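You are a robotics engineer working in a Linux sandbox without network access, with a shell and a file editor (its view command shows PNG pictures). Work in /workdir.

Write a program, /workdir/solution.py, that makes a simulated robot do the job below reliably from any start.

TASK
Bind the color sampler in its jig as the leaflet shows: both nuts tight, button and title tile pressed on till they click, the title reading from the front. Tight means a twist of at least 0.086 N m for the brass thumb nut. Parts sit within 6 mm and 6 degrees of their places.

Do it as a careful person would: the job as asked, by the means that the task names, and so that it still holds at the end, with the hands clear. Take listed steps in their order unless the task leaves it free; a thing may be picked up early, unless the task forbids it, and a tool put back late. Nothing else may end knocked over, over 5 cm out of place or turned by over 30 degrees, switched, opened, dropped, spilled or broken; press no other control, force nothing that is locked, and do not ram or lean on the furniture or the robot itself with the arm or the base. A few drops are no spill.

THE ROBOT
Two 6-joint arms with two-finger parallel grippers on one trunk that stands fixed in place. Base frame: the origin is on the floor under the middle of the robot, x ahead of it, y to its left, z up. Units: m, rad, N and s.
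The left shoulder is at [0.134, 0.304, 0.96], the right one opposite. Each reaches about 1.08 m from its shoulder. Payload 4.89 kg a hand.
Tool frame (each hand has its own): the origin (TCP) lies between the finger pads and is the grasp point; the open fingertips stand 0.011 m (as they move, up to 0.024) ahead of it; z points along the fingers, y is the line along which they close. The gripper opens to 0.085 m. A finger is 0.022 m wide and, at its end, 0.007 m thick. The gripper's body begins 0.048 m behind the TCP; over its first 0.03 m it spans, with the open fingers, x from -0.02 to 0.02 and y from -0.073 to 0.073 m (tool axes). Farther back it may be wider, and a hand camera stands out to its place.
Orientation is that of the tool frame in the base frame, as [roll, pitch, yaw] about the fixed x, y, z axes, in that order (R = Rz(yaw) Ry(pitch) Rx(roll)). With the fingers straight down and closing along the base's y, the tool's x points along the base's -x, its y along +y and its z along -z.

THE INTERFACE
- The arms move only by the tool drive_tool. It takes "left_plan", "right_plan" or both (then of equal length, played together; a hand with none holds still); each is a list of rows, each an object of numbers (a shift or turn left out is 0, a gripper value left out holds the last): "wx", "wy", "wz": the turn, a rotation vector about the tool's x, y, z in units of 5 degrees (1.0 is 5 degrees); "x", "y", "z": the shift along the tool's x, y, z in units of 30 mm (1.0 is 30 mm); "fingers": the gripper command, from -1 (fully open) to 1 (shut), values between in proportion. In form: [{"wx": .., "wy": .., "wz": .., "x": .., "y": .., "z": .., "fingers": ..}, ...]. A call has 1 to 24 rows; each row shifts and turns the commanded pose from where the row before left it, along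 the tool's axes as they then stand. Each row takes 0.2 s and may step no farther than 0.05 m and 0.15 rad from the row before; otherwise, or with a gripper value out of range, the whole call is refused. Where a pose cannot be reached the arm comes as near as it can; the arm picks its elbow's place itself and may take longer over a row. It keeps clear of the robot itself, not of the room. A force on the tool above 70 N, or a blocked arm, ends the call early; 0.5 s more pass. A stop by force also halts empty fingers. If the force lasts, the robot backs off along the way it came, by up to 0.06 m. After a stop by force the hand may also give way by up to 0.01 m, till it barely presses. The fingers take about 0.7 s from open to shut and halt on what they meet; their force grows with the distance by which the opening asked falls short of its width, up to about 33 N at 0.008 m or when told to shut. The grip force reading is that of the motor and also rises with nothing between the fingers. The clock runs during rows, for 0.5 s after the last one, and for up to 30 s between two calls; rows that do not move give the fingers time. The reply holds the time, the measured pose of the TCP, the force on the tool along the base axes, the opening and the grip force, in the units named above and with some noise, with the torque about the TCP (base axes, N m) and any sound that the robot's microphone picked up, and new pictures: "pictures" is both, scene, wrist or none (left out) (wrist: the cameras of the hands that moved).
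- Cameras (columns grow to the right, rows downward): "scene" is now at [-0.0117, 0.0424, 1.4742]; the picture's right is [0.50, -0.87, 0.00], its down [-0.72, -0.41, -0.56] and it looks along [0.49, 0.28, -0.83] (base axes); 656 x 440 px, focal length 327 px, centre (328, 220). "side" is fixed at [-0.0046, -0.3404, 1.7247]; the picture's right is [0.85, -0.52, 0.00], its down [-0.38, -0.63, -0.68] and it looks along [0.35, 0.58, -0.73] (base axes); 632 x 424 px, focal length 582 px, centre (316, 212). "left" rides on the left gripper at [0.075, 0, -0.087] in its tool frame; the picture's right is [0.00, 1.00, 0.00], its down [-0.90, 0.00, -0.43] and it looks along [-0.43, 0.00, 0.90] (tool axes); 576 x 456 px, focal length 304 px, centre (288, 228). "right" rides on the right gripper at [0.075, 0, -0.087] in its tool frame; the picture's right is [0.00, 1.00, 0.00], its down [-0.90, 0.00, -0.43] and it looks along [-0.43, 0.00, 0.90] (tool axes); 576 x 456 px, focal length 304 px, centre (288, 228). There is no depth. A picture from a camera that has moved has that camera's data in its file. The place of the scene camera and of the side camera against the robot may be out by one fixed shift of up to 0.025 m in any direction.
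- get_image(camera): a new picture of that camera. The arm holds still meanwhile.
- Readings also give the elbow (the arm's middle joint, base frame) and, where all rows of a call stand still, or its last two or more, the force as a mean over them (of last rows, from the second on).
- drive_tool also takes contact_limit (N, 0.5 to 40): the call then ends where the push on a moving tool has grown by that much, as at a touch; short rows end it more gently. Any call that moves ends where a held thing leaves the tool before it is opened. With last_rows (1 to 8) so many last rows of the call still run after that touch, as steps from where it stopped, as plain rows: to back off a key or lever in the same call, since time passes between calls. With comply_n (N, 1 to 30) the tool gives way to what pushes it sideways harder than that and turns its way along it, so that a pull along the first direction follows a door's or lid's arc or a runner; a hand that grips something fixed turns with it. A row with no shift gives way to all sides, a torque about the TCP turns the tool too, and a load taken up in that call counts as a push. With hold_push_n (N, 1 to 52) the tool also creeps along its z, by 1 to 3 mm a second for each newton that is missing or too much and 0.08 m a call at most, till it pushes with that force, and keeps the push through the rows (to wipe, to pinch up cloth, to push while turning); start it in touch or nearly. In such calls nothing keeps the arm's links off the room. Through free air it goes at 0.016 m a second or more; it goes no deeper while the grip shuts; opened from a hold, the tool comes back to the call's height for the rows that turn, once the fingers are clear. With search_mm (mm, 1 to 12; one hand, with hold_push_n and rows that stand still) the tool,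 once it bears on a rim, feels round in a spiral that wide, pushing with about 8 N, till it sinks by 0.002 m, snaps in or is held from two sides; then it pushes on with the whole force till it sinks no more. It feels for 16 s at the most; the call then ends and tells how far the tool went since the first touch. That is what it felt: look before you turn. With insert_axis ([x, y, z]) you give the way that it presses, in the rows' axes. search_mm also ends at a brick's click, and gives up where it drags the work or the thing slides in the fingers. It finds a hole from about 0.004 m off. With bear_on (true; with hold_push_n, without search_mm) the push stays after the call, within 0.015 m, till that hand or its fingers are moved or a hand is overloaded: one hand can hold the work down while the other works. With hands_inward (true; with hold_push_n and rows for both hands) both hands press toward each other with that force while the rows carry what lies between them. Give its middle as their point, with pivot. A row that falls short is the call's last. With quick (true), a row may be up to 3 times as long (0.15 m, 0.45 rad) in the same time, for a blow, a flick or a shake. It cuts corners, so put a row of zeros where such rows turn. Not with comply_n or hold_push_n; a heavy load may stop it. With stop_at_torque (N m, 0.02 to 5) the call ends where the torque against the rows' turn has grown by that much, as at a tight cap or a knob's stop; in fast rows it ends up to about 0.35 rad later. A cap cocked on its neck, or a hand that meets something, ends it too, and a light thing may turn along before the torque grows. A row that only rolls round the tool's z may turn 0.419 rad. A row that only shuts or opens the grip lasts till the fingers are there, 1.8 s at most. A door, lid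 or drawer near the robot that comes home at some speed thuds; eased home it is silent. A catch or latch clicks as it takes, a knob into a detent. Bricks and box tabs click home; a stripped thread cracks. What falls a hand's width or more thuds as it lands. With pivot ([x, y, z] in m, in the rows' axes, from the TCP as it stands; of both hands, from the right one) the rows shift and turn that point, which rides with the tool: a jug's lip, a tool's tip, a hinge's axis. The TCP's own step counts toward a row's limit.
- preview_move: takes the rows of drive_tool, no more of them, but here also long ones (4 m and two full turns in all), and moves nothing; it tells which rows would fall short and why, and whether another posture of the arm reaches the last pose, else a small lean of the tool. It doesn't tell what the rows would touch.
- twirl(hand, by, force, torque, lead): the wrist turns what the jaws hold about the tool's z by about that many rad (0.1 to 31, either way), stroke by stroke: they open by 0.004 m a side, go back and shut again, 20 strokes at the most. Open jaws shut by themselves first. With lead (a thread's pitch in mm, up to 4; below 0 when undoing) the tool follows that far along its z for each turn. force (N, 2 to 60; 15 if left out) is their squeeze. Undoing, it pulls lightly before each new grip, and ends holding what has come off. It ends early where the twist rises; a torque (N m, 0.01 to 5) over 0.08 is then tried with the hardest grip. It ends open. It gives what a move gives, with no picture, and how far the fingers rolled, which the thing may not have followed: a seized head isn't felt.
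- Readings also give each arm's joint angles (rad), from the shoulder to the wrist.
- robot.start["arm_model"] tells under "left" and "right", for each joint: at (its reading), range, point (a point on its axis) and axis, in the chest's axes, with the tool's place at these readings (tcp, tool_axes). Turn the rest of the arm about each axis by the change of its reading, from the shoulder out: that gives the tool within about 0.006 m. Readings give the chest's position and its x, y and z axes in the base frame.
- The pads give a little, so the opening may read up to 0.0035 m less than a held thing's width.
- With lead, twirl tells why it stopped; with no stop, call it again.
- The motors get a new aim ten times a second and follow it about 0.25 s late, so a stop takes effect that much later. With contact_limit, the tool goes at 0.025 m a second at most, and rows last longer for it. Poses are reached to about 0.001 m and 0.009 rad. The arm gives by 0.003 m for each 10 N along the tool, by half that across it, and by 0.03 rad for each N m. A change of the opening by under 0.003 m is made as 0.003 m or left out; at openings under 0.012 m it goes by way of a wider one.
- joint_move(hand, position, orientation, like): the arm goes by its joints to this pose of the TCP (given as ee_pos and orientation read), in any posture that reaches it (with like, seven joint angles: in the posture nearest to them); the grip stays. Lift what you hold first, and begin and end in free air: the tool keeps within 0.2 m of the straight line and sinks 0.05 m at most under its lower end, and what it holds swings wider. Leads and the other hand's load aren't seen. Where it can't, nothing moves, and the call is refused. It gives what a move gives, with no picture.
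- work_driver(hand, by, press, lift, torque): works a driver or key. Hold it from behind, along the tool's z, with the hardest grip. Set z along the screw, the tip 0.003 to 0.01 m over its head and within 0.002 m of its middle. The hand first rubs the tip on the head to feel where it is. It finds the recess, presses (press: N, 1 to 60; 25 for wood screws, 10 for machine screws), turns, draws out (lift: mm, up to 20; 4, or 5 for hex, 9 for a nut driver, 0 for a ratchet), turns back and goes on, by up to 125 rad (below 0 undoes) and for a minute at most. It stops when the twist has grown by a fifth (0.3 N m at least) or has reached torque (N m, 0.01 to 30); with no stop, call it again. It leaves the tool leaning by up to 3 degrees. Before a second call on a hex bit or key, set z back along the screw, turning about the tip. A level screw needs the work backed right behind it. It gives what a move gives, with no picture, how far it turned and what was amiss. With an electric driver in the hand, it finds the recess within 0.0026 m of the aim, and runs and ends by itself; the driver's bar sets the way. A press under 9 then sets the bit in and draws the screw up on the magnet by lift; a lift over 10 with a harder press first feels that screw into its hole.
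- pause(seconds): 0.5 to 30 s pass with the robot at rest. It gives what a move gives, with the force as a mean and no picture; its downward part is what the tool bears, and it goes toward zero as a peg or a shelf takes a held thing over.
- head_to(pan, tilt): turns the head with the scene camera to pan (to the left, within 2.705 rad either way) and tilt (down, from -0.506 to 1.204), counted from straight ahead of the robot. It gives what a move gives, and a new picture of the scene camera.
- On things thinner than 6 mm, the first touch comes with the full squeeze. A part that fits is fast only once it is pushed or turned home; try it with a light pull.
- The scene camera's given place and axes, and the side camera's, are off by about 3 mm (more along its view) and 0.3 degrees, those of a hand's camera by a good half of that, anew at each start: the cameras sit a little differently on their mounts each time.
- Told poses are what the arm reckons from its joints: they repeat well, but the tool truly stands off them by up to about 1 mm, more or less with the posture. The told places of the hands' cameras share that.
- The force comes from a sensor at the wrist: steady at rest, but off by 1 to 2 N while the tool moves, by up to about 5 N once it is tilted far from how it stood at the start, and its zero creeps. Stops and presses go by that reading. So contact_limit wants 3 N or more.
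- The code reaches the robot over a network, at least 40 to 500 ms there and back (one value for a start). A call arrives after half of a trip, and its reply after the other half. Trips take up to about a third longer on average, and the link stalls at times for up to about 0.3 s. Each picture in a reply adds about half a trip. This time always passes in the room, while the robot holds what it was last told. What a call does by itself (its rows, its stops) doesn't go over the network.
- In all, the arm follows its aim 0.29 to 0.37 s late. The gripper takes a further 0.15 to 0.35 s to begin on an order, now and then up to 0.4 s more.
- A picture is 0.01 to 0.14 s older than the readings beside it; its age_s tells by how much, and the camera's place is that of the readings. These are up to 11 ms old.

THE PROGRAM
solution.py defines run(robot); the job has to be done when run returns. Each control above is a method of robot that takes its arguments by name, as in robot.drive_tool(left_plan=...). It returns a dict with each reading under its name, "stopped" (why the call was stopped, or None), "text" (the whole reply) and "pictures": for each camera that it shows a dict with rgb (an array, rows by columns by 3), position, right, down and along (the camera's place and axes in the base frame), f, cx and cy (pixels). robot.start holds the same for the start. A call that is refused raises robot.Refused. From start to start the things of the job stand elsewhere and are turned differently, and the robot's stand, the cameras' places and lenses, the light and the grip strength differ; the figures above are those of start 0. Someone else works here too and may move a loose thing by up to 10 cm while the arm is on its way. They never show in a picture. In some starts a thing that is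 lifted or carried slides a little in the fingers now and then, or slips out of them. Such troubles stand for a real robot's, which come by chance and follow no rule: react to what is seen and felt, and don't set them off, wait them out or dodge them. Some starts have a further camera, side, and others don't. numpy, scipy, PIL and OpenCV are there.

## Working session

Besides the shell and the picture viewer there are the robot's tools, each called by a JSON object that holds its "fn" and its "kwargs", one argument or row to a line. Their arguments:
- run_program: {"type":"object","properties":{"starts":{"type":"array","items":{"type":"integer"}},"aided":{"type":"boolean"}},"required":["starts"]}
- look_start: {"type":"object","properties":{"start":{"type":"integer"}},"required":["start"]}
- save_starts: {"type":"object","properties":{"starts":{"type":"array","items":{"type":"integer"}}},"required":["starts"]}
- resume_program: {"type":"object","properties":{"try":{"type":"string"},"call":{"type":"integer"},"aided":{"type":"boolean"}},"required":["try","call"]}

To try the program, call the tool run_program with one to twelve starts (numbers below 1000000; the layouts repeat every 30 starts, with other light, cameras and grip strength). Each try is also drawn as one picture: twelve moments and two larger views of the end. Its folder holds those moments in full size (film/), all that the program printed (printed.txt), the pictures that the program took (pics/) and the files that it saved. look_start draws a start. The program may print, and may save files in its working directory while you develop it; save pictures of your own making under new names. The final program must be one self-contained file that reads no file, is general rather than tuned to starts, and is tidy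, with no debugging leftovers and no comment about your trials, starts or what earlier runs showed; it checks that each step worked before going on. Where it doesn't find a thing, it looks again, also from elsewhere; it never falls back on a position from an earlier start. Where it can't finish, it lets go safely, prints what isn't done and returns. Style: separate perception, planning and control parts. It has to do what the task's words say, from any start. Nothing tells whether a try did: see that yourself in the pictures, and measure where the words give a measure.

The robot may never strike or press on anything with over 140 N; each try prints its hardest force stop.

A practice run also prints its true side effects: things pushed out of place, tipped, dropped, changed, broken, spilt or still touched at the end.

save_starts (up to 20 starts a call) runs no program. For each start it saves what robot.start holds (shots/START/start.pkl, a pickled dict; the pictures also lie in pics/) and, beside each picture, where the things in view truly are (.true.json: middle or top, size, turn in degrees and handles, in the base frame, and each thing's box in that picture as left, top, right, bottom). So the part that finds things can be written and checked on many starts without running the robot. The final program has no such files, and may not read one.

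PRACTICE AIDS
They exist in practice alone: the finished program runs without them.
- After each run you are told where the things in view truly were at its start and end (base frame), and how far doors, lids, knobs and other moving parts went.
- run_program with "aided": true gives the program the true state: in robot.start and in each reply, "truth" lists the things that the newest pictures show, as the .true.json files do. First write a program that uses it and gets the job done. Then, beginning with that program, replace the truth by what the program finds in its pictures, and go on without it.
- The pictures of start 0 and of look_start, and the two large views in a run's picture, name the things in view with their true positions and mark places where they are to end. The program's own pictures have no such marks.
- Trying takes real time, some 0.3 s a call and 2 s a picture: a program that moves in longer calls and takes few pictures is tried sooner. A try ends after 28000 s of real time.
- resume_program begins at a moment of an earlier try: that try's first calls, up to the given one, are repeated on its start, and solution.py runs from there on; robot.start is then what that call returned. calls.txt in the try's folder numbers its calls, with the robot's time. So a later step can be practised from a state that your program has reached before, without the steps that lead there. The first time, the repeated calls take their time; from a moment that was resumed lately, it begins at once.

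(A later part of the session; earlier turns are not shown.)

```bash
cd /workdir && ls dev dev/src runs | head -120 && wc -l dev/src/*.py
```

```text
dev:
base.py
brief.py
build.py
cov.pkl
crop.py
ds.py
ed.py
geo.py
jigfit.py
last_built.py
lib.py
mont.py
o.png
sec.sh
showv.py
src
src_before_rescue
src_v0
stats.py
sup.py
tb.py
tbm.py
tbut.py
tcal.py
tcol.py
tcov.py
tcov2.py
tcov3.py
tcov4.py
tcov5.py
tend.py
thb.py
theld.py
tinsp.py
tmeas.py
tperch.py
tsearch.py
tsil.py
tsmall.py

dev/src:
0_head.py
1_model.py
2_see.py
3_find.py
4_plan.py
5_hand.py
6_job.py
dropper.py
leaner.py
only1.py
pitchy.py
probe.py
shim.py
t1.py
t2.py
t3.py
t4.py

runs:
003_start0
004_start0
005_start0
006_start35
006_start36
006_start37
006_start40
006_start42
006_start44
006_start46
006_start47
006_start50
006_start52
006_start57
006_start58
007_start0
008_start0
009_start0
010_start0
011_start0
012_start0
013_start0
014_start0
015_start35
015_start36
015_start37
015_start40
015_start44
015_start57
016_start37
017_start44
018_start60
018_start61
018_start65
018_start66
018_start67
018_start70
018_start74
018_start76
018_start77
018_start78
018_start79
018_start83
019_start42
019_start58
019_start65
019_start66
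019_start74
019_start77
020_start101
020_start102
020_start103
020_start105
020_start110
020_start111
020_start112
020_start92
020_start93
020_start94
   84 dev/src/0_head.py
  175 dev/src/1_model.py
  173 dev/src/2_see.py
  221 dev/src/3_find.py
  274 dev/src/4_plan.py
  132 dev/src/5_hand.py
  543 dev/src/6_job.py
   32 dev/src/dropper.py
   13 dev/src/leaner.py
   10 dev/src/only1.py
   12 dev/src/pitchy.py
   26 dev/src/probe.py
    4 dev/src/shim.py
   75 dev/src/t1.py
   24 dev/src/t2.py
   30 dev/src/t3.py
   34 dev/src/t4.py
 1862 total
```

```bash
cd /workdir && for r in 120 121 126 110; do echo == $r; grep -n -i 'stop' runs/028_start$r/calls.txt | head -5; grep -n -i 'force' runs/028_start$r/printed.txt | head -5; ls runs/028_start$r | head -20; done
```

```text
== 120
calls.txt
film
film.png
keep.pkl
log.txt
pics
printed.txt
solution.py
== 121
calls.txt
film
film.png
keep.pkl
log.txt
pics
printed.txt
solution.py
== 126
calls.txt
film
film.png
keep.pkl
log.txt
pics
printed.txt
solution.py
== 110
calls.txt
film
film.png
keep.pkl
log.txt
pics
printed.txt
solution.py
```

```bash
cd /workdir && cat dev/src/0_head.py dev/src/1_model.py dev/src/2_see.py
```

```text
"""Binds the colour sampler in its jig with the left arm and its hand camera."""
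from copy import copy
from dataclasses import dataclass
from functools import partial
from itertools import product

import cv2
import numpy as np
from scipy.ndimage import gaussian_filter1d
from scipy.spatial.transform import Rotation
import pickle  #DBG
np.set_printoptions(precision=4, suppress=True, linewidth=170)  #DBG
def dbg(*a):  #DBG
    with open('log.txt', 'a') as f: print(*a, file=f)  #DBG
def keep(tag, obj):  #DBG
    with open('keep.pkl', 'ab') as f: pickle.dump((tag, obj), f)  #DBG

MM = 0.001
UP = np.array([0.0, 0.0, 1.0])
FINGERS_DOWN = np.diag([1.0, -1.0, -1.0])


# ======================================================================== geometry

def turn(vector):
    return Rotation.from_rotvec(vector).as_matrix()


def wrap(angle):
    return (angle + np.pi) % (2 * np.pi) - np.pi


@dataclass
class Pose:
    """A frame: its origin p and its axes as the columns of R."""
    p: np.ndarray
    R: np.ndarray

    @staticmethod
    def level(p, heading):
        return Pose(np.array(p, float), turn(UP * heading))

    def __matmul__(self, other):
        return Pose(self.p + self.R @ other.p, self.R @ other.R)

    def inverse(self):
        return Pose(-self.R.T @ self.p, self.R.T)

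    def apply(self, points):
        return np.asarray(points, float) @ self.R.T + self.p

    def shifted(self, shift):
        return Pose(self.p + shift, self.R)

    def at_height(self, z):
        return Pose(np.array([self.p[0], self.p[1], z]), self.R)

    def nudged(self, change):
        """Shifted along and turned about its own axes by the six numbers of change."""
        return self @ Pose(np.asarray(change[:3], float), turn(change[3:6]))

    @property
    def heading(self):
        """The turn about the vertical that is left when the lean is taken out."""
        return self.split()[0]

    @property
    def lean(self):
        return float(np.linalg.norm(self.split()[1]))

    def split(self):
        """The heading, and the level rotation vector that leans the frame off the vertical."""
        axis = self.R[:, 2] * np.sign(self.R[2, 2])
        hinge = np.cross(UP, axis)
        size = np.linalg.norm(hinge)
        lean = hinge * (np.arctan2(size, axis[2]) / size if size > 1e-9 else 1.0)
        ahead = turn(-lean) @ self.R[:, 0]
        return float(np.arctan2(ahead[1], ahead[0])), lean
    def __repr__(self): return f'<{(self.p*1e3).round(2)} h{np.degrees(self.heading):.2f} lean{np.degrees(self.split()[1][:2]).round(2)}>'  #DBG


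def tool_pose(p, heading, lean=(0.0, 0.0, 0.0)):
    """Fingers down, with the camera's side of the hand towards the heading."""
    return Pose(np.array(p, float), turn(lean) @ turn(UP * heading) @ FINGERS_DOWN)


# ======================================================================== the kit, the room and the hand

TABLE_Z = 0.74
RACK_HEIGHT = 13.5 * MM
PLATE = 3 * MM
PLATE_LENGTH, PLATE_WIDTH, SPACER_LENGTH = 160 * MM, 58 * MM, 24 * MM
HOLE_ALONG, HOLE_ACROSS, HOLE_RADIUS = 68 * MM, 19 * MM, 3 * MM
JIG_HEIGHT, JIG_RIM = 12 * MM, 4 * MM
POST_HEIGHT = 44 * MM
STUD_ALONG, STUD_HEIGHT, TRIM_RISE = -58 * MM, 6 * MM, 1.5 * MM
THREAD_PITCH_MM, TIGHT_TORQUE = 1.0, 0.14

# The room round the jig: the bench's extent, and the space taken by the leaflet, which leans back.
BENCH_LOW, BENCH_HIGH = np.array([-0.22, -0.42]), np.array([0.19, 0.42])
LEAFLET_FOOT, LEAFLET_SLOPE, LEAFLET_HEIGHT, LEAFLET_SIDES = 0.106, 0.55, 0.27, (-0.255, 0.215)
WALL_SIDES = (-0.43, 0.45)
LEAF_RACKS_FROM, DRAWN_CLEAR = 0.2, 0.105

# The arm swings about an upright axis, and the tool hangs to the right of the arm's plane.
ARM_AXIS, ARM_OFFSET = np.array([0.06, 0.42]), 0.134
SHOULDER_Y, NEAREST_LOOK_X = 0.304, 0.309
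WRIST_MARGIN = np.radians(8)
LEVEL_ENOUGH, MOST_PITCH = np.radians(3.5), np.radians(18)
FULL_OPENING, FINGER_WIDTH, GRIP_DEPTH = 85 * MM, 22 * MM, 4 * MM
CAMERA_ON_TOOL = Pose(np.array([75.0, 0.0, -86.3]) * MM, turn([0, -0.4445, 0]) @ turn(UP * np.pi / 2))


def tip_reach(opening):
    """How far the fingertips stand ahead of the TCP at this opening."""
    return np.interp(opening / MM, [0, 21, 32, 58, 68, 85], [25.0, 25.3, 24.4, 20.8, 17.9, 12.1]) * MM


def hand_hull(opening):
    """Points on the outside of the fingers, the gripper's body and the camera, in the tool's frame."""
    half, tip = opening / 2, tip_reach(opening)
    sections = [(FINGER_WIDTH / 2, half + 8 * MM, tip), (FINGER_WIDTH / 2, half + 12 * MM, tip - 20 * MM),
                (20 * MM, half + 32 * MM, tip - 40 * MM), (20 * MM, 73 * MM, -48 * MM), (45 * MM, 45 * MM, -100 * MM)]
    points = [(a * x, b * y, z) for x, y, z in sections for a in (-1, 0, 1) for b in (-1, 1)]
    return np.array(points + [(100 * MM, y, -75 * MM) for y in (-25 * MM, 25 * MM)])


@dataclass
class Outline:
    """Points on a part's edges, the outward normal there and how far a wall goes down from each."""
    points: np.ndarray
    normals: np.ndarray
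    walls: np.ndarray

    def __add__(self, other):
        return Outline(np.vstack([self.points, other.points]), np.vstack([self.normals, other.normals]),
                       np.concatenate([self.walls, other.walls]))

    def with_foot(self):
        """Adds the lower edges of the walls, which bound the part where a wall faces the camera."""
        return self + Outline(self.points - self.walls[:, None] * UP, self.normals, -self.walls)


def edge(start, end, wall, spacing=2 * MM):
    """A straight edge with the material on its left."""
    start, end = np.array(start, float), np.array(end, float)
    length = np.linalg.norm(end - start)
    count = int(length / spacing) if length > 3 * MM else 0
    along = np.linspace(1.5 * MM, length - 1.5 * MM, count)[:, None] / length
    normal = np.cross(end - start, UP) / length
    return Outline(start + along * (end - start), np.tile(normal, (count, 1)), np.full(count, wall))


def rectangle(length, width, wall, centre=(0, 0, 0), spacing=2 * MM):
    corners = [np.add(centre, (a * length / 2, b * width / 2, 0)) for a, b in ((1, -1), (1, 1), (-1, 1), (-1, -1))]
    edges = [edge(corners[i], corners[(i + 1) % 4], wall, spacing) for i in range(4)]
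    return sum(edges[1:], edges[0])


def circle(radius, wall, centre=(0, 0, 0), hole=False, count=20):
    angles = np.linspace(0, 2 * np.pi, count, endpoint=False)
    out = np.column_stack([np.cos(angles), np.sin(angles), np.zeros(count)])
    return Outline(np.array(centre) + radius * out, -out if hole else out, np.full(count, wall))


def holes(along):
    left, right = (circle(HOLE_RADIUS, PLATE, (along, side * HOLE_ACROSS, 0), hole=True) for side in (1, -1))
    return left + right


def leaf_outline():
    return rectangle(PLATE_LENGTH, PLATE_WIDTH, PLATE) + holes(HOLE_ALONG)


def cover_outline():
    frame = rectangle(51.3 * MM, 37.5 * MM, 0.0, (0, 0, 2 * MM), 3 * MM)
    return leaf_outline() + frame + circle(2.5 * MM, 4 * MM, (STUD_ALONG, 0, 4 * MM))


def tile_outline():
    body = rectangle(46 * MM, 32 * MM, 7.5 * MM, (0, 0, -0.5 * MM), 1.5 * MM).with_foot()
    border = rectangle(40.3 * MM, 26.3 * MM, 0.0, spacing=1.5 * MM)
    return body + border + rectangle(27.6 * MM, 1.8 * MM, 0.0, (0, 8.1 * MM, 0), 1.5 * MM)


def jig_outline():
    """The jig's frame lies in the middle of the back cover's top, with x towards the posts."""
    outline = rectangle(220 * MM, 100 * MM, JIG_HEIGHT - JIG_RIM, (0, 0, -JIG_RIM), 4 * MM)
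    x, y, gap = 80.5 * MM, 29.5 * MM, 21 * MM
    for s in (1, -1):
        outline += edge((s * x, s * y, 0), (s * x, -s * y, 0), 0.0, 2.5 * MM)
        outline += edge((-s * x, s * y, 0), (-s * gap, s * y, 0), 0.0, 2.5 * MM)
        outline += edge((s * gap, s * y, 0), (s * x, s * y, 0), 0.0, 2.5 * MM)
    return outline


@dataclass(eq=False)
class Kind:
    """A kind of part. Its frame lies in the middle of its top; the fingers close along its y."""
    name: str
    colour: str
    length: float
    width: float
    height: float
    outline: Outline
    hole_along: float = None
    round: bool = False

    @property
    def plate(self):
        return self.hole_along is not None

    @property
    def long(self):
        return self.length == PLATE_LENGTH

    def distance(self, x, y):
        """How far points of the part's frame lie outside its footprint."""
        if self.round:
            return np.hypot(x, y) - self.width / 2
        return np.maximum(np.abs(x) - self.length / 2, np.abs(y) - self.width / 2)

    def corners(self):
        return np.array([(a * self.length / 2, b * self.width / 2, z)
                         for a in (1, -1) for b in (1, -1) for z in (0, -self.height)])


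def leaf(name, colour, outline=leaf_outline()):
    return Kind(name, colour, PLATE_LENGTH, PLATE_WIDTH, PLATE, outline, HOLE_ALONG)


JIG = Kind('jig', 'wood', 220 * MM, 100 * MM, JIG_HEIGHT, jig_outline())
SPACER = Kind('spacer', 'cream', SPACER_LENGTH, PLATE_WIDTH, PLATE,
              rectangle(SPACER_LENGTH, PLATE_WIDTH, PLATE) + holes(0.0), 0.0)
COVER = leaf('front cover', 'black', cover_outline())
NUT = Kind('nut', 'gold', 14 * MM, 14 * MM, 11 * MM,
           circle(7 * MM, 11 * MM, count=40).with_foot() + circle(2.5 * MM, 0.0, hole=True), round=True)
BUTTON = Kind('button', 'teal', 22 * MM, 22 * MM, 8 * MM, circle(10.85 * MM, 8 * MM, count=48).with_foot(), round=True)
TILE = Kind('title tile', 'cream', 46 * MM, 32 * MM, 8 * MM, tile_outline())

# What the leaflet shows on the back cover, from the bottom up.
STACK = [leaf('blue leaf', 'blue'), SPACER, leaf('green leaf', 'green'), SPACER, leaf('yellow leaf', 'gold'), SPACER,
         leaf('orange leaf', 'orange'), SPACER, leaf('red leaf', 'red'), SPACER, COVER]

# Mean and spread of log(red / green), log(blue / green) and log(brightness), with the bench as the white balance.
BENCH_COLOUR = np.array([-0.19, 0.07, 4.54])
COLOURS = {
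    'table': ((-0.19, 0.07, 4.35), (0.05, 0.05, 0.40)),
    'shade': ((-0.31, -0.02, 4.05), (0.07, 0.07, 0.30)),
    'black': ((-0.13, -0.04, 3.65), (0.07, 0.05, 0.32)),
    'cream': ((-0.03, -0.14, 4.90), (0.05, 0.05, 0.35)),
    'wood': ((0.13, -0.34, 4.50), (0.05, 0.07, 0.50)),
    'gold': ((0.11, -0.88, 4.20), (0.07, 0.27, 0.50)),
    'orange': ((0.50, -0.85, 4.40), (0.12, 0.22, 0.40)),
    'red': ((0.80, -0.30, 3.80), (0.24, 0.18, 0.35)),
    'green': ((-0.57, -0.68, 4.30), (0.15, 0.18, 0.40)),
    'blue': ((-0.50, 0.50, 3.90), (0.12, 0.12, 0.35)),
    'teal': ((-1.18, 0.00, 4.30), (0.25, 0.08, 0.35)),
}


# ======================================================================== perception: pictures and edges

class View:
    """One picture with its camera; mount is the correction to the camera's told place."""

    def __init__(self, picture, mount=np.zeros(6), opening=None):
        axes = np.column_stack([picture['right'], picture['down'], picture['along']])
        self.told = Pose(np.array(picture['position'], float), Rotation.from_matrix(axes).as_matrix())
        self.camera = self.told.nudged(mount)
        self.tool = self.told @ CAMERA_ON_TOOL.inverse()
        self.rgb = np.asarray(picture['rgb'], np.float32)
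        self.focal = picture['f']
        self.centre = np.array([picture['cx'], picture['cy']]) - 0.5
        self.shares = None
        self.clear = np.zeros(self.rgb.shape[:2], np.uint8)
        self.clear[3:-3, 3:-3] = 1
        if opening is not None:
            self._hide_gripper(opening)

    def _hide_gripper(self, opening):
        inner, tip = opening / 2 - 1.2 * MM, tip_reach(opening) + 1.5 * MM
        blocks = [[(x, y, z) for x in (-40 * MM, 14 * MM) for y in (-70 * MM, 70 * MM) for z in (-48 * MM, -60 * MM)]]
        for side in (1, -1):
            knuckle = tip - 40 * MM
            blocks.append([(x, side * y, z) for x in (-12 * MM, 12 * MM) for y in (inner, inner + 12 * MM)
                           for z in (tip, knuckle)])
            blocks.append([(x, side * y, z) for x in (-20 * MM, 20 * MM)
                           for y, z in ((inner + 1 * MM, knuckle), (inner + 32 * MM, knuckle + 4 * MM),
                                        (min(inner, 14 * MM), -50 * MM), (80 * MM, -50 * MM))])
        for corners in blocks:
            self.hide(self.tool.apply(corners))

    def hide(self, corners):
        """Leaves what the body with these corners covers out of all searches and fits."""
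        pixels = np.rint(np.clip(self.project(corners), -5000, 5000)).astype(np.int32)
        cv2.fillConvexPoly(self.clear, cv2.convexHull(pixels), 0)

    def showing(self, image):
        """The same camera with a grey image in place of its picture."""
        other = copy(self)
        other.rgb = np.dstack([image] * 3)
        return other

    def project(self, points, camera=None):
        camera = camera or self.camera
        local = (np.asarray(points) - camera.p) @ camera.R
        return local[..., :2] / np.maximum(local[..., 2:], 1e-3) * self.focal + self.centre

    def on_plane(self, pixels, z):
        slope = (np.asarray(pixels, float) - self.centre) / self.focal
        rays = np.concatenate([slope, np.ones_like(slope[..., :1])], -1) @ self.camera.R.T
        return self.camera.p + rays * (z - self.camera.p[2]) / rays[..., 2:]

    def sample(self, pixels):
        pixels = np.asarray(pixels, np.float32)
        return cv2.remap(self.rgb, pixels[..., 0], pixels[..., 1], cv2.INTER_LINEAR,
                         borderMode=cv2.BORDER_REPLICATE)

    def shows(self, pixels):
        column, row = np.moveaxis(np.rint(pixels).astype(int), -1, 0)
        rows, columns = self.clear.shape
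        return self.clear[np.clip(row, 0, rows - 1), np.clip(column, 0, columns - 1)] > 0


@dataclass
class EdgeMatch:
    """The outline points that a view should show, and the picture's edge found near each."""
    points: np.ndarray
    found: np.ndarray
    across: np.ndarray
    weight: np.ndarray

    def misses(self, view, pose, camera=None):
        return ((view.project(pose.apply(self.points), camera) - self.found) * self.across).sum(1)


def match_edges(view, outline, pose, reach):
    """Looks for the sharpest change of colour within reach pixels across each outline point."""
    points, normals = pose.apply(outline.points), outline.normals @ pose.R.T
    pixels = view.project(points)
    along = view.project(points + 1e-4 * np.cross(pose.R[:, 2], normals)) - pixels
    along /= np.linalg.norm(along, axis=1, keepdims=True) + 1e-12
    across = np.column_stack([along[:, 1], -along[:, 0]])
    across *= np.sign(((view.project(points + 1e-4 * normals) - pixels) * across).sum(1))[:, None]
    wall = ((view.project(points - outline.walls[:, None] * pose.R[:, 2]) - pixels) * across).sum(1)
    use = view.shows(pixels) & (wall < 0.7)
    if use.sum() < 4:
        return EdgeMatch(np.zeros((0, 3)), np.zeros((0, 2)), np.zeros((0, 2)), np.zeros(0))
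    pixels, along, across = pixels[use], along[use], across[use]
    offsets = np.arange(-reach - 3, reach + 3.01, 0.25)
    line = pixels[:, None] + offsets[None, :, None] * across[:, None]
    profile = sum(view.sample(line + k * along[:, None]) for k in (-1, 0, 1)) / 3
    slope = np.linalg.norm(gaussian_filter1d(profile, 2.8, axis=1, order=1), axis=2)[:, 11:-11] * 4
    offsets = offsets[11:-11]
    peaks = (slope[:, 1:-1] >= slope[:, :-2]) & (slope[:, 1:-1] >= slope[:, 2:])
    nearness = np.exp(-0.5 * (offsets[1:-1] / reach) ** 2)
    best = np.argmax(slope[:, 1:-1] * peaks * nearness, axis=1) + 1
    each = np.arange(len(best))
    before, peak, after = slope[each, best - 1], slope[each, best], slope[each, best + 1]
    offset = offsets[best] + 0.125 * np.clip((after - before) / (2 * peak - before - after + 1e-6), -1, 1)
    weight = np.clip((peak - 1.5) / 4, 0, 1) * peaks[each, best - 1]
    return EdgeMatch(outline.points[use], pixels + offset[:, None] * across, across, weight)


@dataclass
class Fit:
    """A fitted pose, the share of the expected edge points that agree with it, and their number."""
    pose: Pose
    support: float
    count: int


def robust_solve(residuals, x, reach):
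    """Least squares in which points far from their edge count little and x is drawn towards zero."""
    size = len(x)
    for _ in range(4):
        misses, weight = residuals(x)
        scale = np.sqrt(weight / (1 + (misses / (0.25 * reach)) ** 2))
        slopes = np.column_stack([(residuals(x + 0.01 * step)[0] - misses) / 0.01 for step in np.eye(size)])
        matrix = np.vstack([slopes * scale[:, None], np.eye(size)])
        x = x - np.linalg.lstsq(matrix, np.concatenate([misses * scale, x]), rcond=None)[0]
    return x


def edge_support(views, matches, pose):
    """The share of edge points that agree, with the worst view counted twice, and their number."""
    good = [(np.abs(m.misses(v, pose)) < 0.7) & (m.weight > 0.1) for v, m in zip(views, matches)]
    shares = [points.mean() for points in good if len(points) >= 15] or [0.0]
    return float(np.mean(shares + [min(shares)])), sum(map(len, good))


def fit_outline(views, outline, guess, freedom, reaches=(6, 3, 2, 1.5)):
    """Fits a part's pose to the pictures; freedom tells how far each of its six numbers may stray."""
    freedom = np.asarray(freedom, float)
    total = np.zeros(6)
    for reach in reaches:
        matches = [match_edges(view, outline, guess.nudged(total * freedom), reach) for view in views]
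        weight = np.concatenate([m.weight for m in matches])

        def residuals(x):
            pose = guess.nudged(x * freedom)
            return np.concatenate([m.misses(v, pose) for v, m in zip(views, matches)]), weight

        total = robust_solve(residuals, total, reach)
    pose = guess.nudged(total * freedom)
    return Fit(pose, *edge_support(views, matches, pose))


def calibrate(views, jig):
    """Fits the jig's place and the camera's seat on the hand together; the jig's height is given."""
    freedom = np.array([1 * MM] * 3 + [0.0007] * 3 + [20 * MM, 20 * MM, 0.1])
    outline, total = jig_outline(), np.zeros(9)

    def unpack(x):
        x = x * freedom
        return x[:6], jig.nudged([x[6], x[7], 0, 0, 0, x[8]])

    for reach in (8, 5, 3, 2, 1.5):
        matches = [match_edges(view, outline, unpack(total)[1], reach) for view in views]
        weight = np.concatenate([m.weight for m in matches])

        def residuals(x):
            mount, pose = unpack(x)
            return np.concatenate([m.misses(v, pose, v.told.nudged(mount)) for v, m in zip(views, matches)]), weight

        total = robust_solve(residuals, total, reach)
        for view in views:
            view.camera = view.told.nudged(unpack(total)[0])
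    mount, pose = unpack(total)
    return mount, Fit(pose, *edge_support(views, matches, pose))
```

```bash
cd /workdir && cat dev/src/3_find.py dev/src/5_hand.py
```

```text
# ======================================================================== perception: finding parts by colour and shape

def grid(low, high, cell, z):
    x, y = np.meshgrid(np.arange(low[0], high[0], cell), np.arange(low[1], high[1], cell), indexing='ij')
    return np.dstack([x, y, np.full_like(x, z)])


def chart(view, image, points):
    """The image's values at a grid of points, and which of these points the view shows."""
    pixels = view.project(points).astype(np.float32)
    return cv2.remap(image, pixels[..., 0], pixels[..., 1], cv2.INTER_LINEAR), view.shows(pixels)


def colour_features(view):
    logs = np.log(cv2.GaussianBlur(view.rgb, (0, 0), 0.8) + 6)
    return np.dstack([logs[..., 0] - logs[..., 1], logs[..., 2] - logs[..., 1], logs.mean(2)])


class Palette:
    """Tells the kit's colours apart in one camera, whose cast it takes from a view of the bench."""

    def __init__(self, view, low, high):
        features, shown = chart(view, colour_features(view), grid(low, high, 3 * MM, TABLE_Z))
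        self.cast = np.median(features[shown], axis=0) - BENCH_COLOUR

    def share(self, view, *colours):
        """How likely each pixel is to be of one of these colours."""
        if view.shares is None:
            features = colour_features(view) - self.cast
            odds = {name: (1 + (((features - mean) / spread) ** 2).sum(2) / 8) ** -5.5 / np.prod(spread)
                    for name, (mean, spread) in COLOURS.items()}
            total = sum(odds.values())
            view.shares = {name: (value / total).astype(np.float32) for name, value in odds.items()}
        return sum(view.shares[colour] for colour in colours)


def stencils(kind, heading, cell):
    """The weights of the cells that have the part's colour, and of those that lack it."""
    half = int(np.hypot(kind.length, kind.width) / 2 / cell) + 5
    x, y = np.mgrid[-half:half + 1, -half:half + 1] * cell
    c, s = np.cos(heading), np.sin(heading)
    x, y = c * x + s * y, c * y - s * x
    distance = kind.distance(x, y)
    inside, outside = distance < -0.5 * cell, (distance > 1.5 * cell) & (distance < 4.5 * cell)
    if kind is JIG:
        inside &= COVER.distance(x, y) > 0
        outside |= COVER.distance(x, y) < -cell
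    if kind is NUT:
        inside &= np.hypot(x, y) > 3 * MM
    return [(cells / cells.sum()).astype(np.float32) for cells in (inside, outside)]


@dataclass
class Sighting:
    """Where a view seems to show a part; the heading holds for either end."""
    pose: Pose
    score: float


def search(view, palette, kind, low, high, z, least=0.25):
    """The places between the corners low and high where the view shows the part's colour in its shape."""
    cell = float(np.clip(min(kind.length, kind.width) / 18, 1 * MM, 3 * MM))
    margin = max(kind.length, kind.width) / 2 + 5 * cell
    points = grid(np.asarray(low[:2]) - margin, np.asarray(high[:2]) + margin, cell, z)
    share, shown = chart(view, palette.share(view, kind.colour), points)
    layers = np.dstack([share * shown, shown]).astype(np.float32)
    headings = [np.pi / 2] if kind.round else np.arange(0, np.pi, np.pi / 30)
    scores = []
    for heading in headings:
        inside, outside = (cv2.filter2D(layers, -1, weights, borderType=cv2.BORDER_CONSTANT)
                           for weights in stencils(kind, heading, cell))
        contrast = inside[..., 0] / (inside[..., 1] + 1e-3) - 1.5 * outside[..., 0] / (outside[..., 1] + 1e-3)
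        scores.append(contrast * np.clip(2 * np.minimum(inside[..., 1], outside[..., 1] + 0.1) - 0.6, 0, 1))
    scores = np.array(scores)
    best = scores.max(0)
    span = int(min(kind.length, kind.width) / cell) + 4 | 1
    within = np.all((points[..., :2] >= low[:2]) & (points[..., :2] <= high[:2]), axis=2)
    peaks = np.argwhere(within & (best >= least) & (best == cv2.dilate(best, np.ones((span, span)))))
    found = [Sighting(Pose.level(points[i, j], headings[scores[:, i, j].argmax()]), float(best[i, j]))
             for i, j in peaks]
    return sorted(found, key=lambda sighting: -sighting.score)


def resting_guesses(view, kind, seen, table_z):
    """The ways in which a part that seems to be at this pose may lie: flat at several heights or leaning."""
    ways = [(lift * MM, 0.0, 0.0) for lift in (0, 7, 13.5, 21, 29, 37, 46, 56)]
    if kind.plate:
        ways += [(PLATE_WIDTH / 2 * np.sin(roll), side * roll, 0.0) for roll in (0.22, 0.45, 0.8) for side in (1, -1)]
        slopes = ((9, 0.1), (17, 0.2), (25, 0.3), (38, 0.2)) if kind.long else ((5, 0.5), (20, 0.7), (45, 0.7))
        ways += [(lift * MM, 0.0, side * pitch) for lift, pitch in slopes for side in (1, -1)]
    for lift, roll, pitch in ways:
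        place = view.on_plane(view.project(seen.p), table_z + lift + kind.height)
        yield Pose.level(place, seen.heading).nudged([0, 0, 0, roll, pitch, 0])


def end_for_end(pose):
    return pose.nudged([0, 0, 0, 0, 0, np.pi])


def best_fit(views, kind, guesses, freedom, reaches):
    """The best of the fits that start from these guesses."""
    freedom = np.array(freedom) * [1, 1, 1, 1, 1, not kind.round]
    best = None
    for guess in guesses:
        fit = fit_outline(views, kind.outline, guess, freedom, reaches)
        if best is None or fit.support > best.support + 0.02:
            best = fit
    return best


def colour_match(view, palette, kind, pose, length=PLATE_LENGTH):
    """The share of the part's top that has its colour at this pose, over so much of its length from the holes' end."""
    top = grid((kind.length / 2 - length, -kind.width / 2), (kind.length / 2, kind.width / 2), 1 * MM, 0.0)
    share, shown = chart(view, palette.share(view, kind.colour), pose.apply(top))
    use = shown & (kind.distance(top[..., 0], top[..., 1]) < -1 * MM)
    return float(share[use].mean()) if use.any() else 0.0


def clutter(view, palette, points):
    """How likely it is for each point of a grid that the view shows something other than the bare bench there."""
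    free, shown = chart(view, palette.share(view, 'table', 'shade', 'black'), points)
    return np.where(shown, np.clip(1 - 2 * free, 0, 1), 0.1)


def mark_strength(view, kind, part):
    """How much redder the tile is at its underline, or the cover at its stud, than at the opposite place."""
    if kind is TILE:
        mark = grid((-12 * MM, 7.5 * MM), (12 * MM, 9 * MM), 0.5 * MM, 0.0)
    else:
        mark = grid((STUD_ALONG - 2 * MM, -2 * MM), (STUD_ALONG + 2 * MM, 2 * MM), 0.5 * MM, 4 * MM)
    redness = colour_features(view)[..., 0]
    here, opposite = (chart(view, redness, pose.apply(mark))[0].mean() for pose in (part, end_for_end(part)))
    return here - opposite


def post_evidence(views, palette, jig):
    """The share of brass where the posts would stand, were the jig at this pose."""
    points = jig.apply([[(HOLE_ALONG, side * HOLE_ACROSS, z) for z in np.linspace(0.25, 0.95, 15) * POST_HEIGHT]
                        for side in (1, -1)])
    return float(np.mean([chart(view, palette.share(view, NUT.colour), points)[0] for view in views]))


def sidesteps(pose):
    """Starts for fits among close, parallel edges."""
    steps = (0.0, 1.5 * MM, -1.5 * MM)
    return [pose.nudged([x, y, 0, 0, 0, 0]) for x in steps for y in steps]


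def silhouette_pose(views, palette, kind, guess):
    """Fits the outline to where the part's colour ends, which finds its height and lean from far off."""
    masks = [view.showing(60 * palette.share(view, kind.colour)) for view in views]
    freedom = [10 * MM, 10 * MM, 20 * MM, 0.3 * kind.plate, 0.1 * kind.plate, 0.1 * (not kind.round)]
    return fit_outline(masks, kind.outline, guess, freedom, (24, 16, 16, 10, 6, 4)).pose


def measure_plate(views, kind, guesses):
    freedom = [8 * MM, 8 * MM, 5 * MM, 0.1, 0.1, 0.15]
    fit = best_fit(views, kind, guesses, freedom, (7, 5, 3, 2, 1.5))
    ends = (fit.pose, end_for_end(fit.pose)) if kind.long else (fit.pose,)
    if kind is COVER:
        fits = [best_fit(views, kind, [end], freedom, (5, 3, 2, 1.5)) for end in ends]
        return max(fits, key=lambda end: end.support + 0.3 * mark_strength(views[0], kind, end.pose))
    return best_fit(views, kind, ends, freedom, (5, 3, 2, 1.5))


def measure_small(views, kind, guesses, table_z):
    freedom = [3 * MM, 3 * MM, 1.5 * MM, 0.0, 0.0, 0.15]
    reaches = (3, 2, 1.5) if kind.round else (6, 3, 2, 1.5)
    fit = best_fit(views, kind, [start for pose in guesses for start in sidesteps(pose)], freedom, reaches)
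    if abs(fit.pose.p[2] - kind.height - table_z) < 4 * MM:
        freedom[2] = 0.0
        fit = best_fit(views, kind, [fit.pose.at_height(table_z + kind.height)], freedom, (3, 2, 1.5))
    if kind is TILE:
        ends = [best_fit(views, kind, sidesteps(pose), freedom, (2, 1.5, 1.5))
                for pose in (fit.pose, end_for_end(fit.pose))]
        return max(ends, key=lambda end: mark_strength(views[0], kind, end.pose))
    return fit


def measure(views, palette, kind, seen, table_z):
    """Fits a sighted part to close pictures, trying each way in which it may lie; a poor fit is the next start."""
    fits = []
    while len(fits) < 3 and all(fit.support < 0.7 for fit in fits):
        resting = list(resting_guesses(views[0], kind, seen, table_z))
        guesses = [silhouette_pose(views, palette, kind, pose) for pose in [seen] + resting[::3]] + resting
        fits.append(measure_plate(views, kind, guesses) if kind.plate else measure_small(views, kind, guesses, table_z))
        seen = fits[-1].pose
    return max(fits, key=lambda fit: fit.support)


def measure_held(view, kind, held):
    """Fits a part in the fingers near its last known pose in the tool's frame, else farther off."""
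    guess = view.tool @ held
    if kind.long:
        # Seen at this slant the far end is easily mistaken for the swatch's edge.
        view.hide(guess.apply(kind.corners() * [0.2, 1.2, 1] - [PLATE_LENGTH / 2, 0, 0]))
    near = sidesteps(guess) if kind is TILE else [guess]
    rise, pitch = (2 * MM, 0.03) if kind.long else (0.3 * MM, 0.01)
    fit = best_fit([view], kind, near, [3 * MM, 3 * MM, rise, 0.005, pitch, 0.05], (4, 3, 2, 1.5))
    if kind.plate and fit.support < 0.75:
        far = [(view.tool @ held.shifted(np.array([x, 0, z]) * MM)).nudged([0, 0, 0, 0, pitch, 0])
               for x in (0, 4, -4, 8, -8) for z in (0, 3) for pitch in (0, 0.15, -0.15)]
        other = best_fit([view], kind, far, [3 * MM, 3 * MM, 2 * MM, 0.03, 0.1, 0.05], (6, 3, 2, 1.5))
        fit = other if other.support > fit.support + 0.1 else fit
    if not kind.plate and (fit.support < 0.55 or np.linalg.norm(fit.pose.p - guess.p) > 1.2 * MM):
        # One view cannot tell a small part's slide across the fingers from the likelier one along them.
        slid = [view.tool @ held.shifted(UP * z * MM) for z in (2, 4, 6, -2, -4)]
        other = best_fit([view], kind, slid, [0.1 * MM, 3 * MM, 2 * MM, 0.005, 0.01, 0.05], (4, 3, 2, 1.5))
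        fit = other if other.support > fit.support - 0.1 else fit
    return Fit(view.tool.inverse() @ fit.pose, fit.support, fit.count)


def recognised(views, palette, kind, fit, slack=0.0):
    """Tells whether a fit stands for a real part of this kind; slack lowers the support that it needs."""
    if fit.support + slack < (0.64 if kind.plate and kind is not COVER else 0.55) or fit.count < 20:
        return False
    if fit.pose.p[2] - kind.height < TABLE_Z - 7 * MM or colour_match(views[0], palette, kind, fit.pose) < 0.35:
        return False
    return kind is not TILE or mark_strength(views[0], kind, fit.pose) > 0.1


# ======================================================================== control: the arm

class Hand:
    """The left arm, its gripper and its camera. Poses are in the frame of the camera's told places."""

    def __init__(self, robot):
        self.robot = robot
        self.mount = np.zeros(6)
        self.fingers = -1.0
        self.offset = View(robot.start['pictures']['left']).tool.p - np.array(robot.start['left_ee_pos'])
        self.aim = None
        self.clicked = False
        self._note(robot.start)

    def _note(self, reply):
        """Takes in a reply. The next move starts from the measured place and the commanded attitude."""
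        self.stopped = reply['stopped'] or ''
        self.pose = Pose(np.array(reply['left_ee_pos']) + self.offset,
                         Rotation.from_euler('xyz', reply['left_orientation']).as_matrix())
        self.opening = reply['left_gripper_width']
        heard = [line for line in reply['text'].splitlines() if 'heard' in line]
        self.clicked |= any('snap' in line or 'click' in line for line in heard)
        follows = self.aim is not None and Rotation.from_matrix(self.pose.R @ self.aim.R.T).magnitude() < 0.02
        self.aim = Pose(self.pose.p, self.aim.R if follows else self.pose.R)
        self.t = reply['t']  #DBG
        dbg(f"    t{reply['t']:.1f}", self.pose, 'F', reply['left_force'], reply['left_ft_torque'], 'w', self.opening, reply['left_finger_force'], (reply['stopped'] or '')[:200].replace('the force on the tool changed by as much as was asked; the commanded pose now lies on the row\'s line, as far along as the tool got', 'touch'), *[l for l in reply['text'].splitlines() if not l.startswith(('left_','right_','t:','chest','head','truth','left joints','stopped'))])  #DBG

    def _call(self, control, **arguments):
        try:
            self._note(control(**arguments))
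        except self.robot.Refused as refusal:
            self.stopped, self.aim = f'refused: {refusal}', self.pose
            dbg('REFUSED', refusal)  #DBG

    def _row(self, start, end):
        step = start.inverse() @ end
        x, y, z = step.p / (30 * MM)
        wx, wy, wz = Rotation.from_matrix(step.R).as_rotvec() / np.radians(5)
        row = dict(x=x, y=y, z=z, wx=wx, wy=wy, wz=wz, fingers=self.fingers)
        return {key: float(value) for key, value in row.items()}

    @staticmethod
    def _between(start, end, step):
        h0, h1, lean0, lean1 = wound(start), wound(end), start.split()[1], end.split()[1]
        swing = abs(h1 - h0) + np.linalg.norm(lean1 - lean0)
        count = int(np.ceil(max(np.linalg.norm(end.p - start.p) / step, swing / 0.14) - 1e-6))
        return [tool_pose(start.p + (end.p - start.p) * t, h0 + (h1 - h0) * t, lean0 + (lean1 - lean0) * t)
                for t in np.linspace(0, 1, count + 1)[1:]]

    def _drive(self, poses, **options):
        """Sends the poses as rows; tells whether all of them were played."""
        last = self.aim
        for first in range(0, len(poses), 24):
            batch = poses[first:first + 24]
            rows = [self._row(a, b) for a, b in zip([last] + batch, batch)]
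            last = self.aim = batch[-1]
            dbg(f'  drive n{len(rows)}', last, options or '')  #DBG
            self._call(self.robot.drive_tool, left_plan=rows, **options)
            if self.stopped:
                return False
        return True

    def reaches(self, goal):
        """Asks, without moving, whether the arm can get there."""
        poses = self._between(self.aim, goal, 40 * MM)[::-3][::-1]
        rows = [self._row(a, b) for a, b in zip([self.aim] + poses, poses)]
        dbg('  preview', goal, self.robot.preview_move(left_plan=rows)['text'][:150])  #DBG
        return 'fall short' not in self.robot.preview_move(left_plan=rows)['text']

    def move(self, *goals, step=40 * MM, **options):
        """Goes through the goals in straight lines and comes to rest; tells whether it got to the last."""
        for _ in range(3):
            poses, start = [], self.aim
            for goal in goals:
                poses += self._between(start, goal, step)
                start = goal
            if not self._drive(poses + [start] * 3, **options):
                return False
            if np.linalg.norm(self.pose.p - start.p) < 2.5 * MM:
                return True
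            goals = goals[-1:]
        return False

    def sink(self, depth, limit, step=1.5 * MM):
        """Goes straight down until a touch of limit newtons; tells whether the way was free."""
        poses = self._between(self.aim, self.aim.shifted(-UP * max(depth, 0.0)), step)
        return self._drive(poses, contact_limit=limit)

    def settle(self, point, target, tolerance=0.3 * MM):
        """Brings a point of the tool's frame over the target, always from one side, as the joints stick."""
        for gain in (1.0, 0.6, 0.5, 0.5, 0.5):
            miss = (target - self.pose.apply(point)) * [1, 1, 0]
            dbg('   miss', miss * 1e3)  #DBG
            if np.linalg.norm(miss) < tolerance:
                return
            goal = self.aim.shifted(miss * gain)
            if not self._drive([goal.shifted(np.array([2.5, 2.5, 0]) * MM)] * 3 + [goal] * 4):
                return

    def circle(self, radius, push):
        """Circles twice about where it stands while it pushes down."""
        radii = radius * np.minimum(1.0, np.minimum(np.arange(1, 23) / 4, np.arange(21, -1, -1) / 2))
        angles = np.arange(22) * np.pi / 4.5
        shifts = radii[:, None] * np.column_stack([np.cos(angles), np.sin(angles), np.zeros(22)])
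        self._drive([self.aim.shifted(shift) for shift in shifts], hold_push_n=push)

    def drag(self, shift, push):
        self._drive([self.aim] * 5 + self._between(self.aim, self.aim.shifted(shift), 1.5 * MM), hold_push_n=push)

    def push(self, force):
        self._drive([self.aim] * 8, hold_push_n=force)

    def set_opening(self, opening):
        fingers = float(np.clip(1 - 2 * opening / FULL_OPENING, -1, 1))
        if fingers != self.fingers:
            self.fingers = fingers
            self._drive([self.aim] * 5)

    def twirl(self, torque):
        """Turns a nut on for a while; tells whether the twist rose to the torque."""
        dbg('  twirl')  #DBG
        self._call(self.robot.twirl, hand='left', by=31, lead=THREAD_PITCH_MM, torque=torque)
        self.fingers = float(1 - 2 * self.opening / FULL_OPENING)
        return 'rose to the torque' in self.stopped

    def look(self, holding=False):
        reply = self.robot.get_image(camera='left')
        keep('view', (reply['pictures']['left'], self.pose.p, self.pose.R, self.opening, self.mount, reply.get('truth')))  #DBG
        self.shots = getattr(self, 'shots', -1) + 1; dbg('  view', self.shots)  #DBG
        return View(reply['pictures']['left'], self.mount, self.opening + (6 * MM if holding else 0.0))
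```

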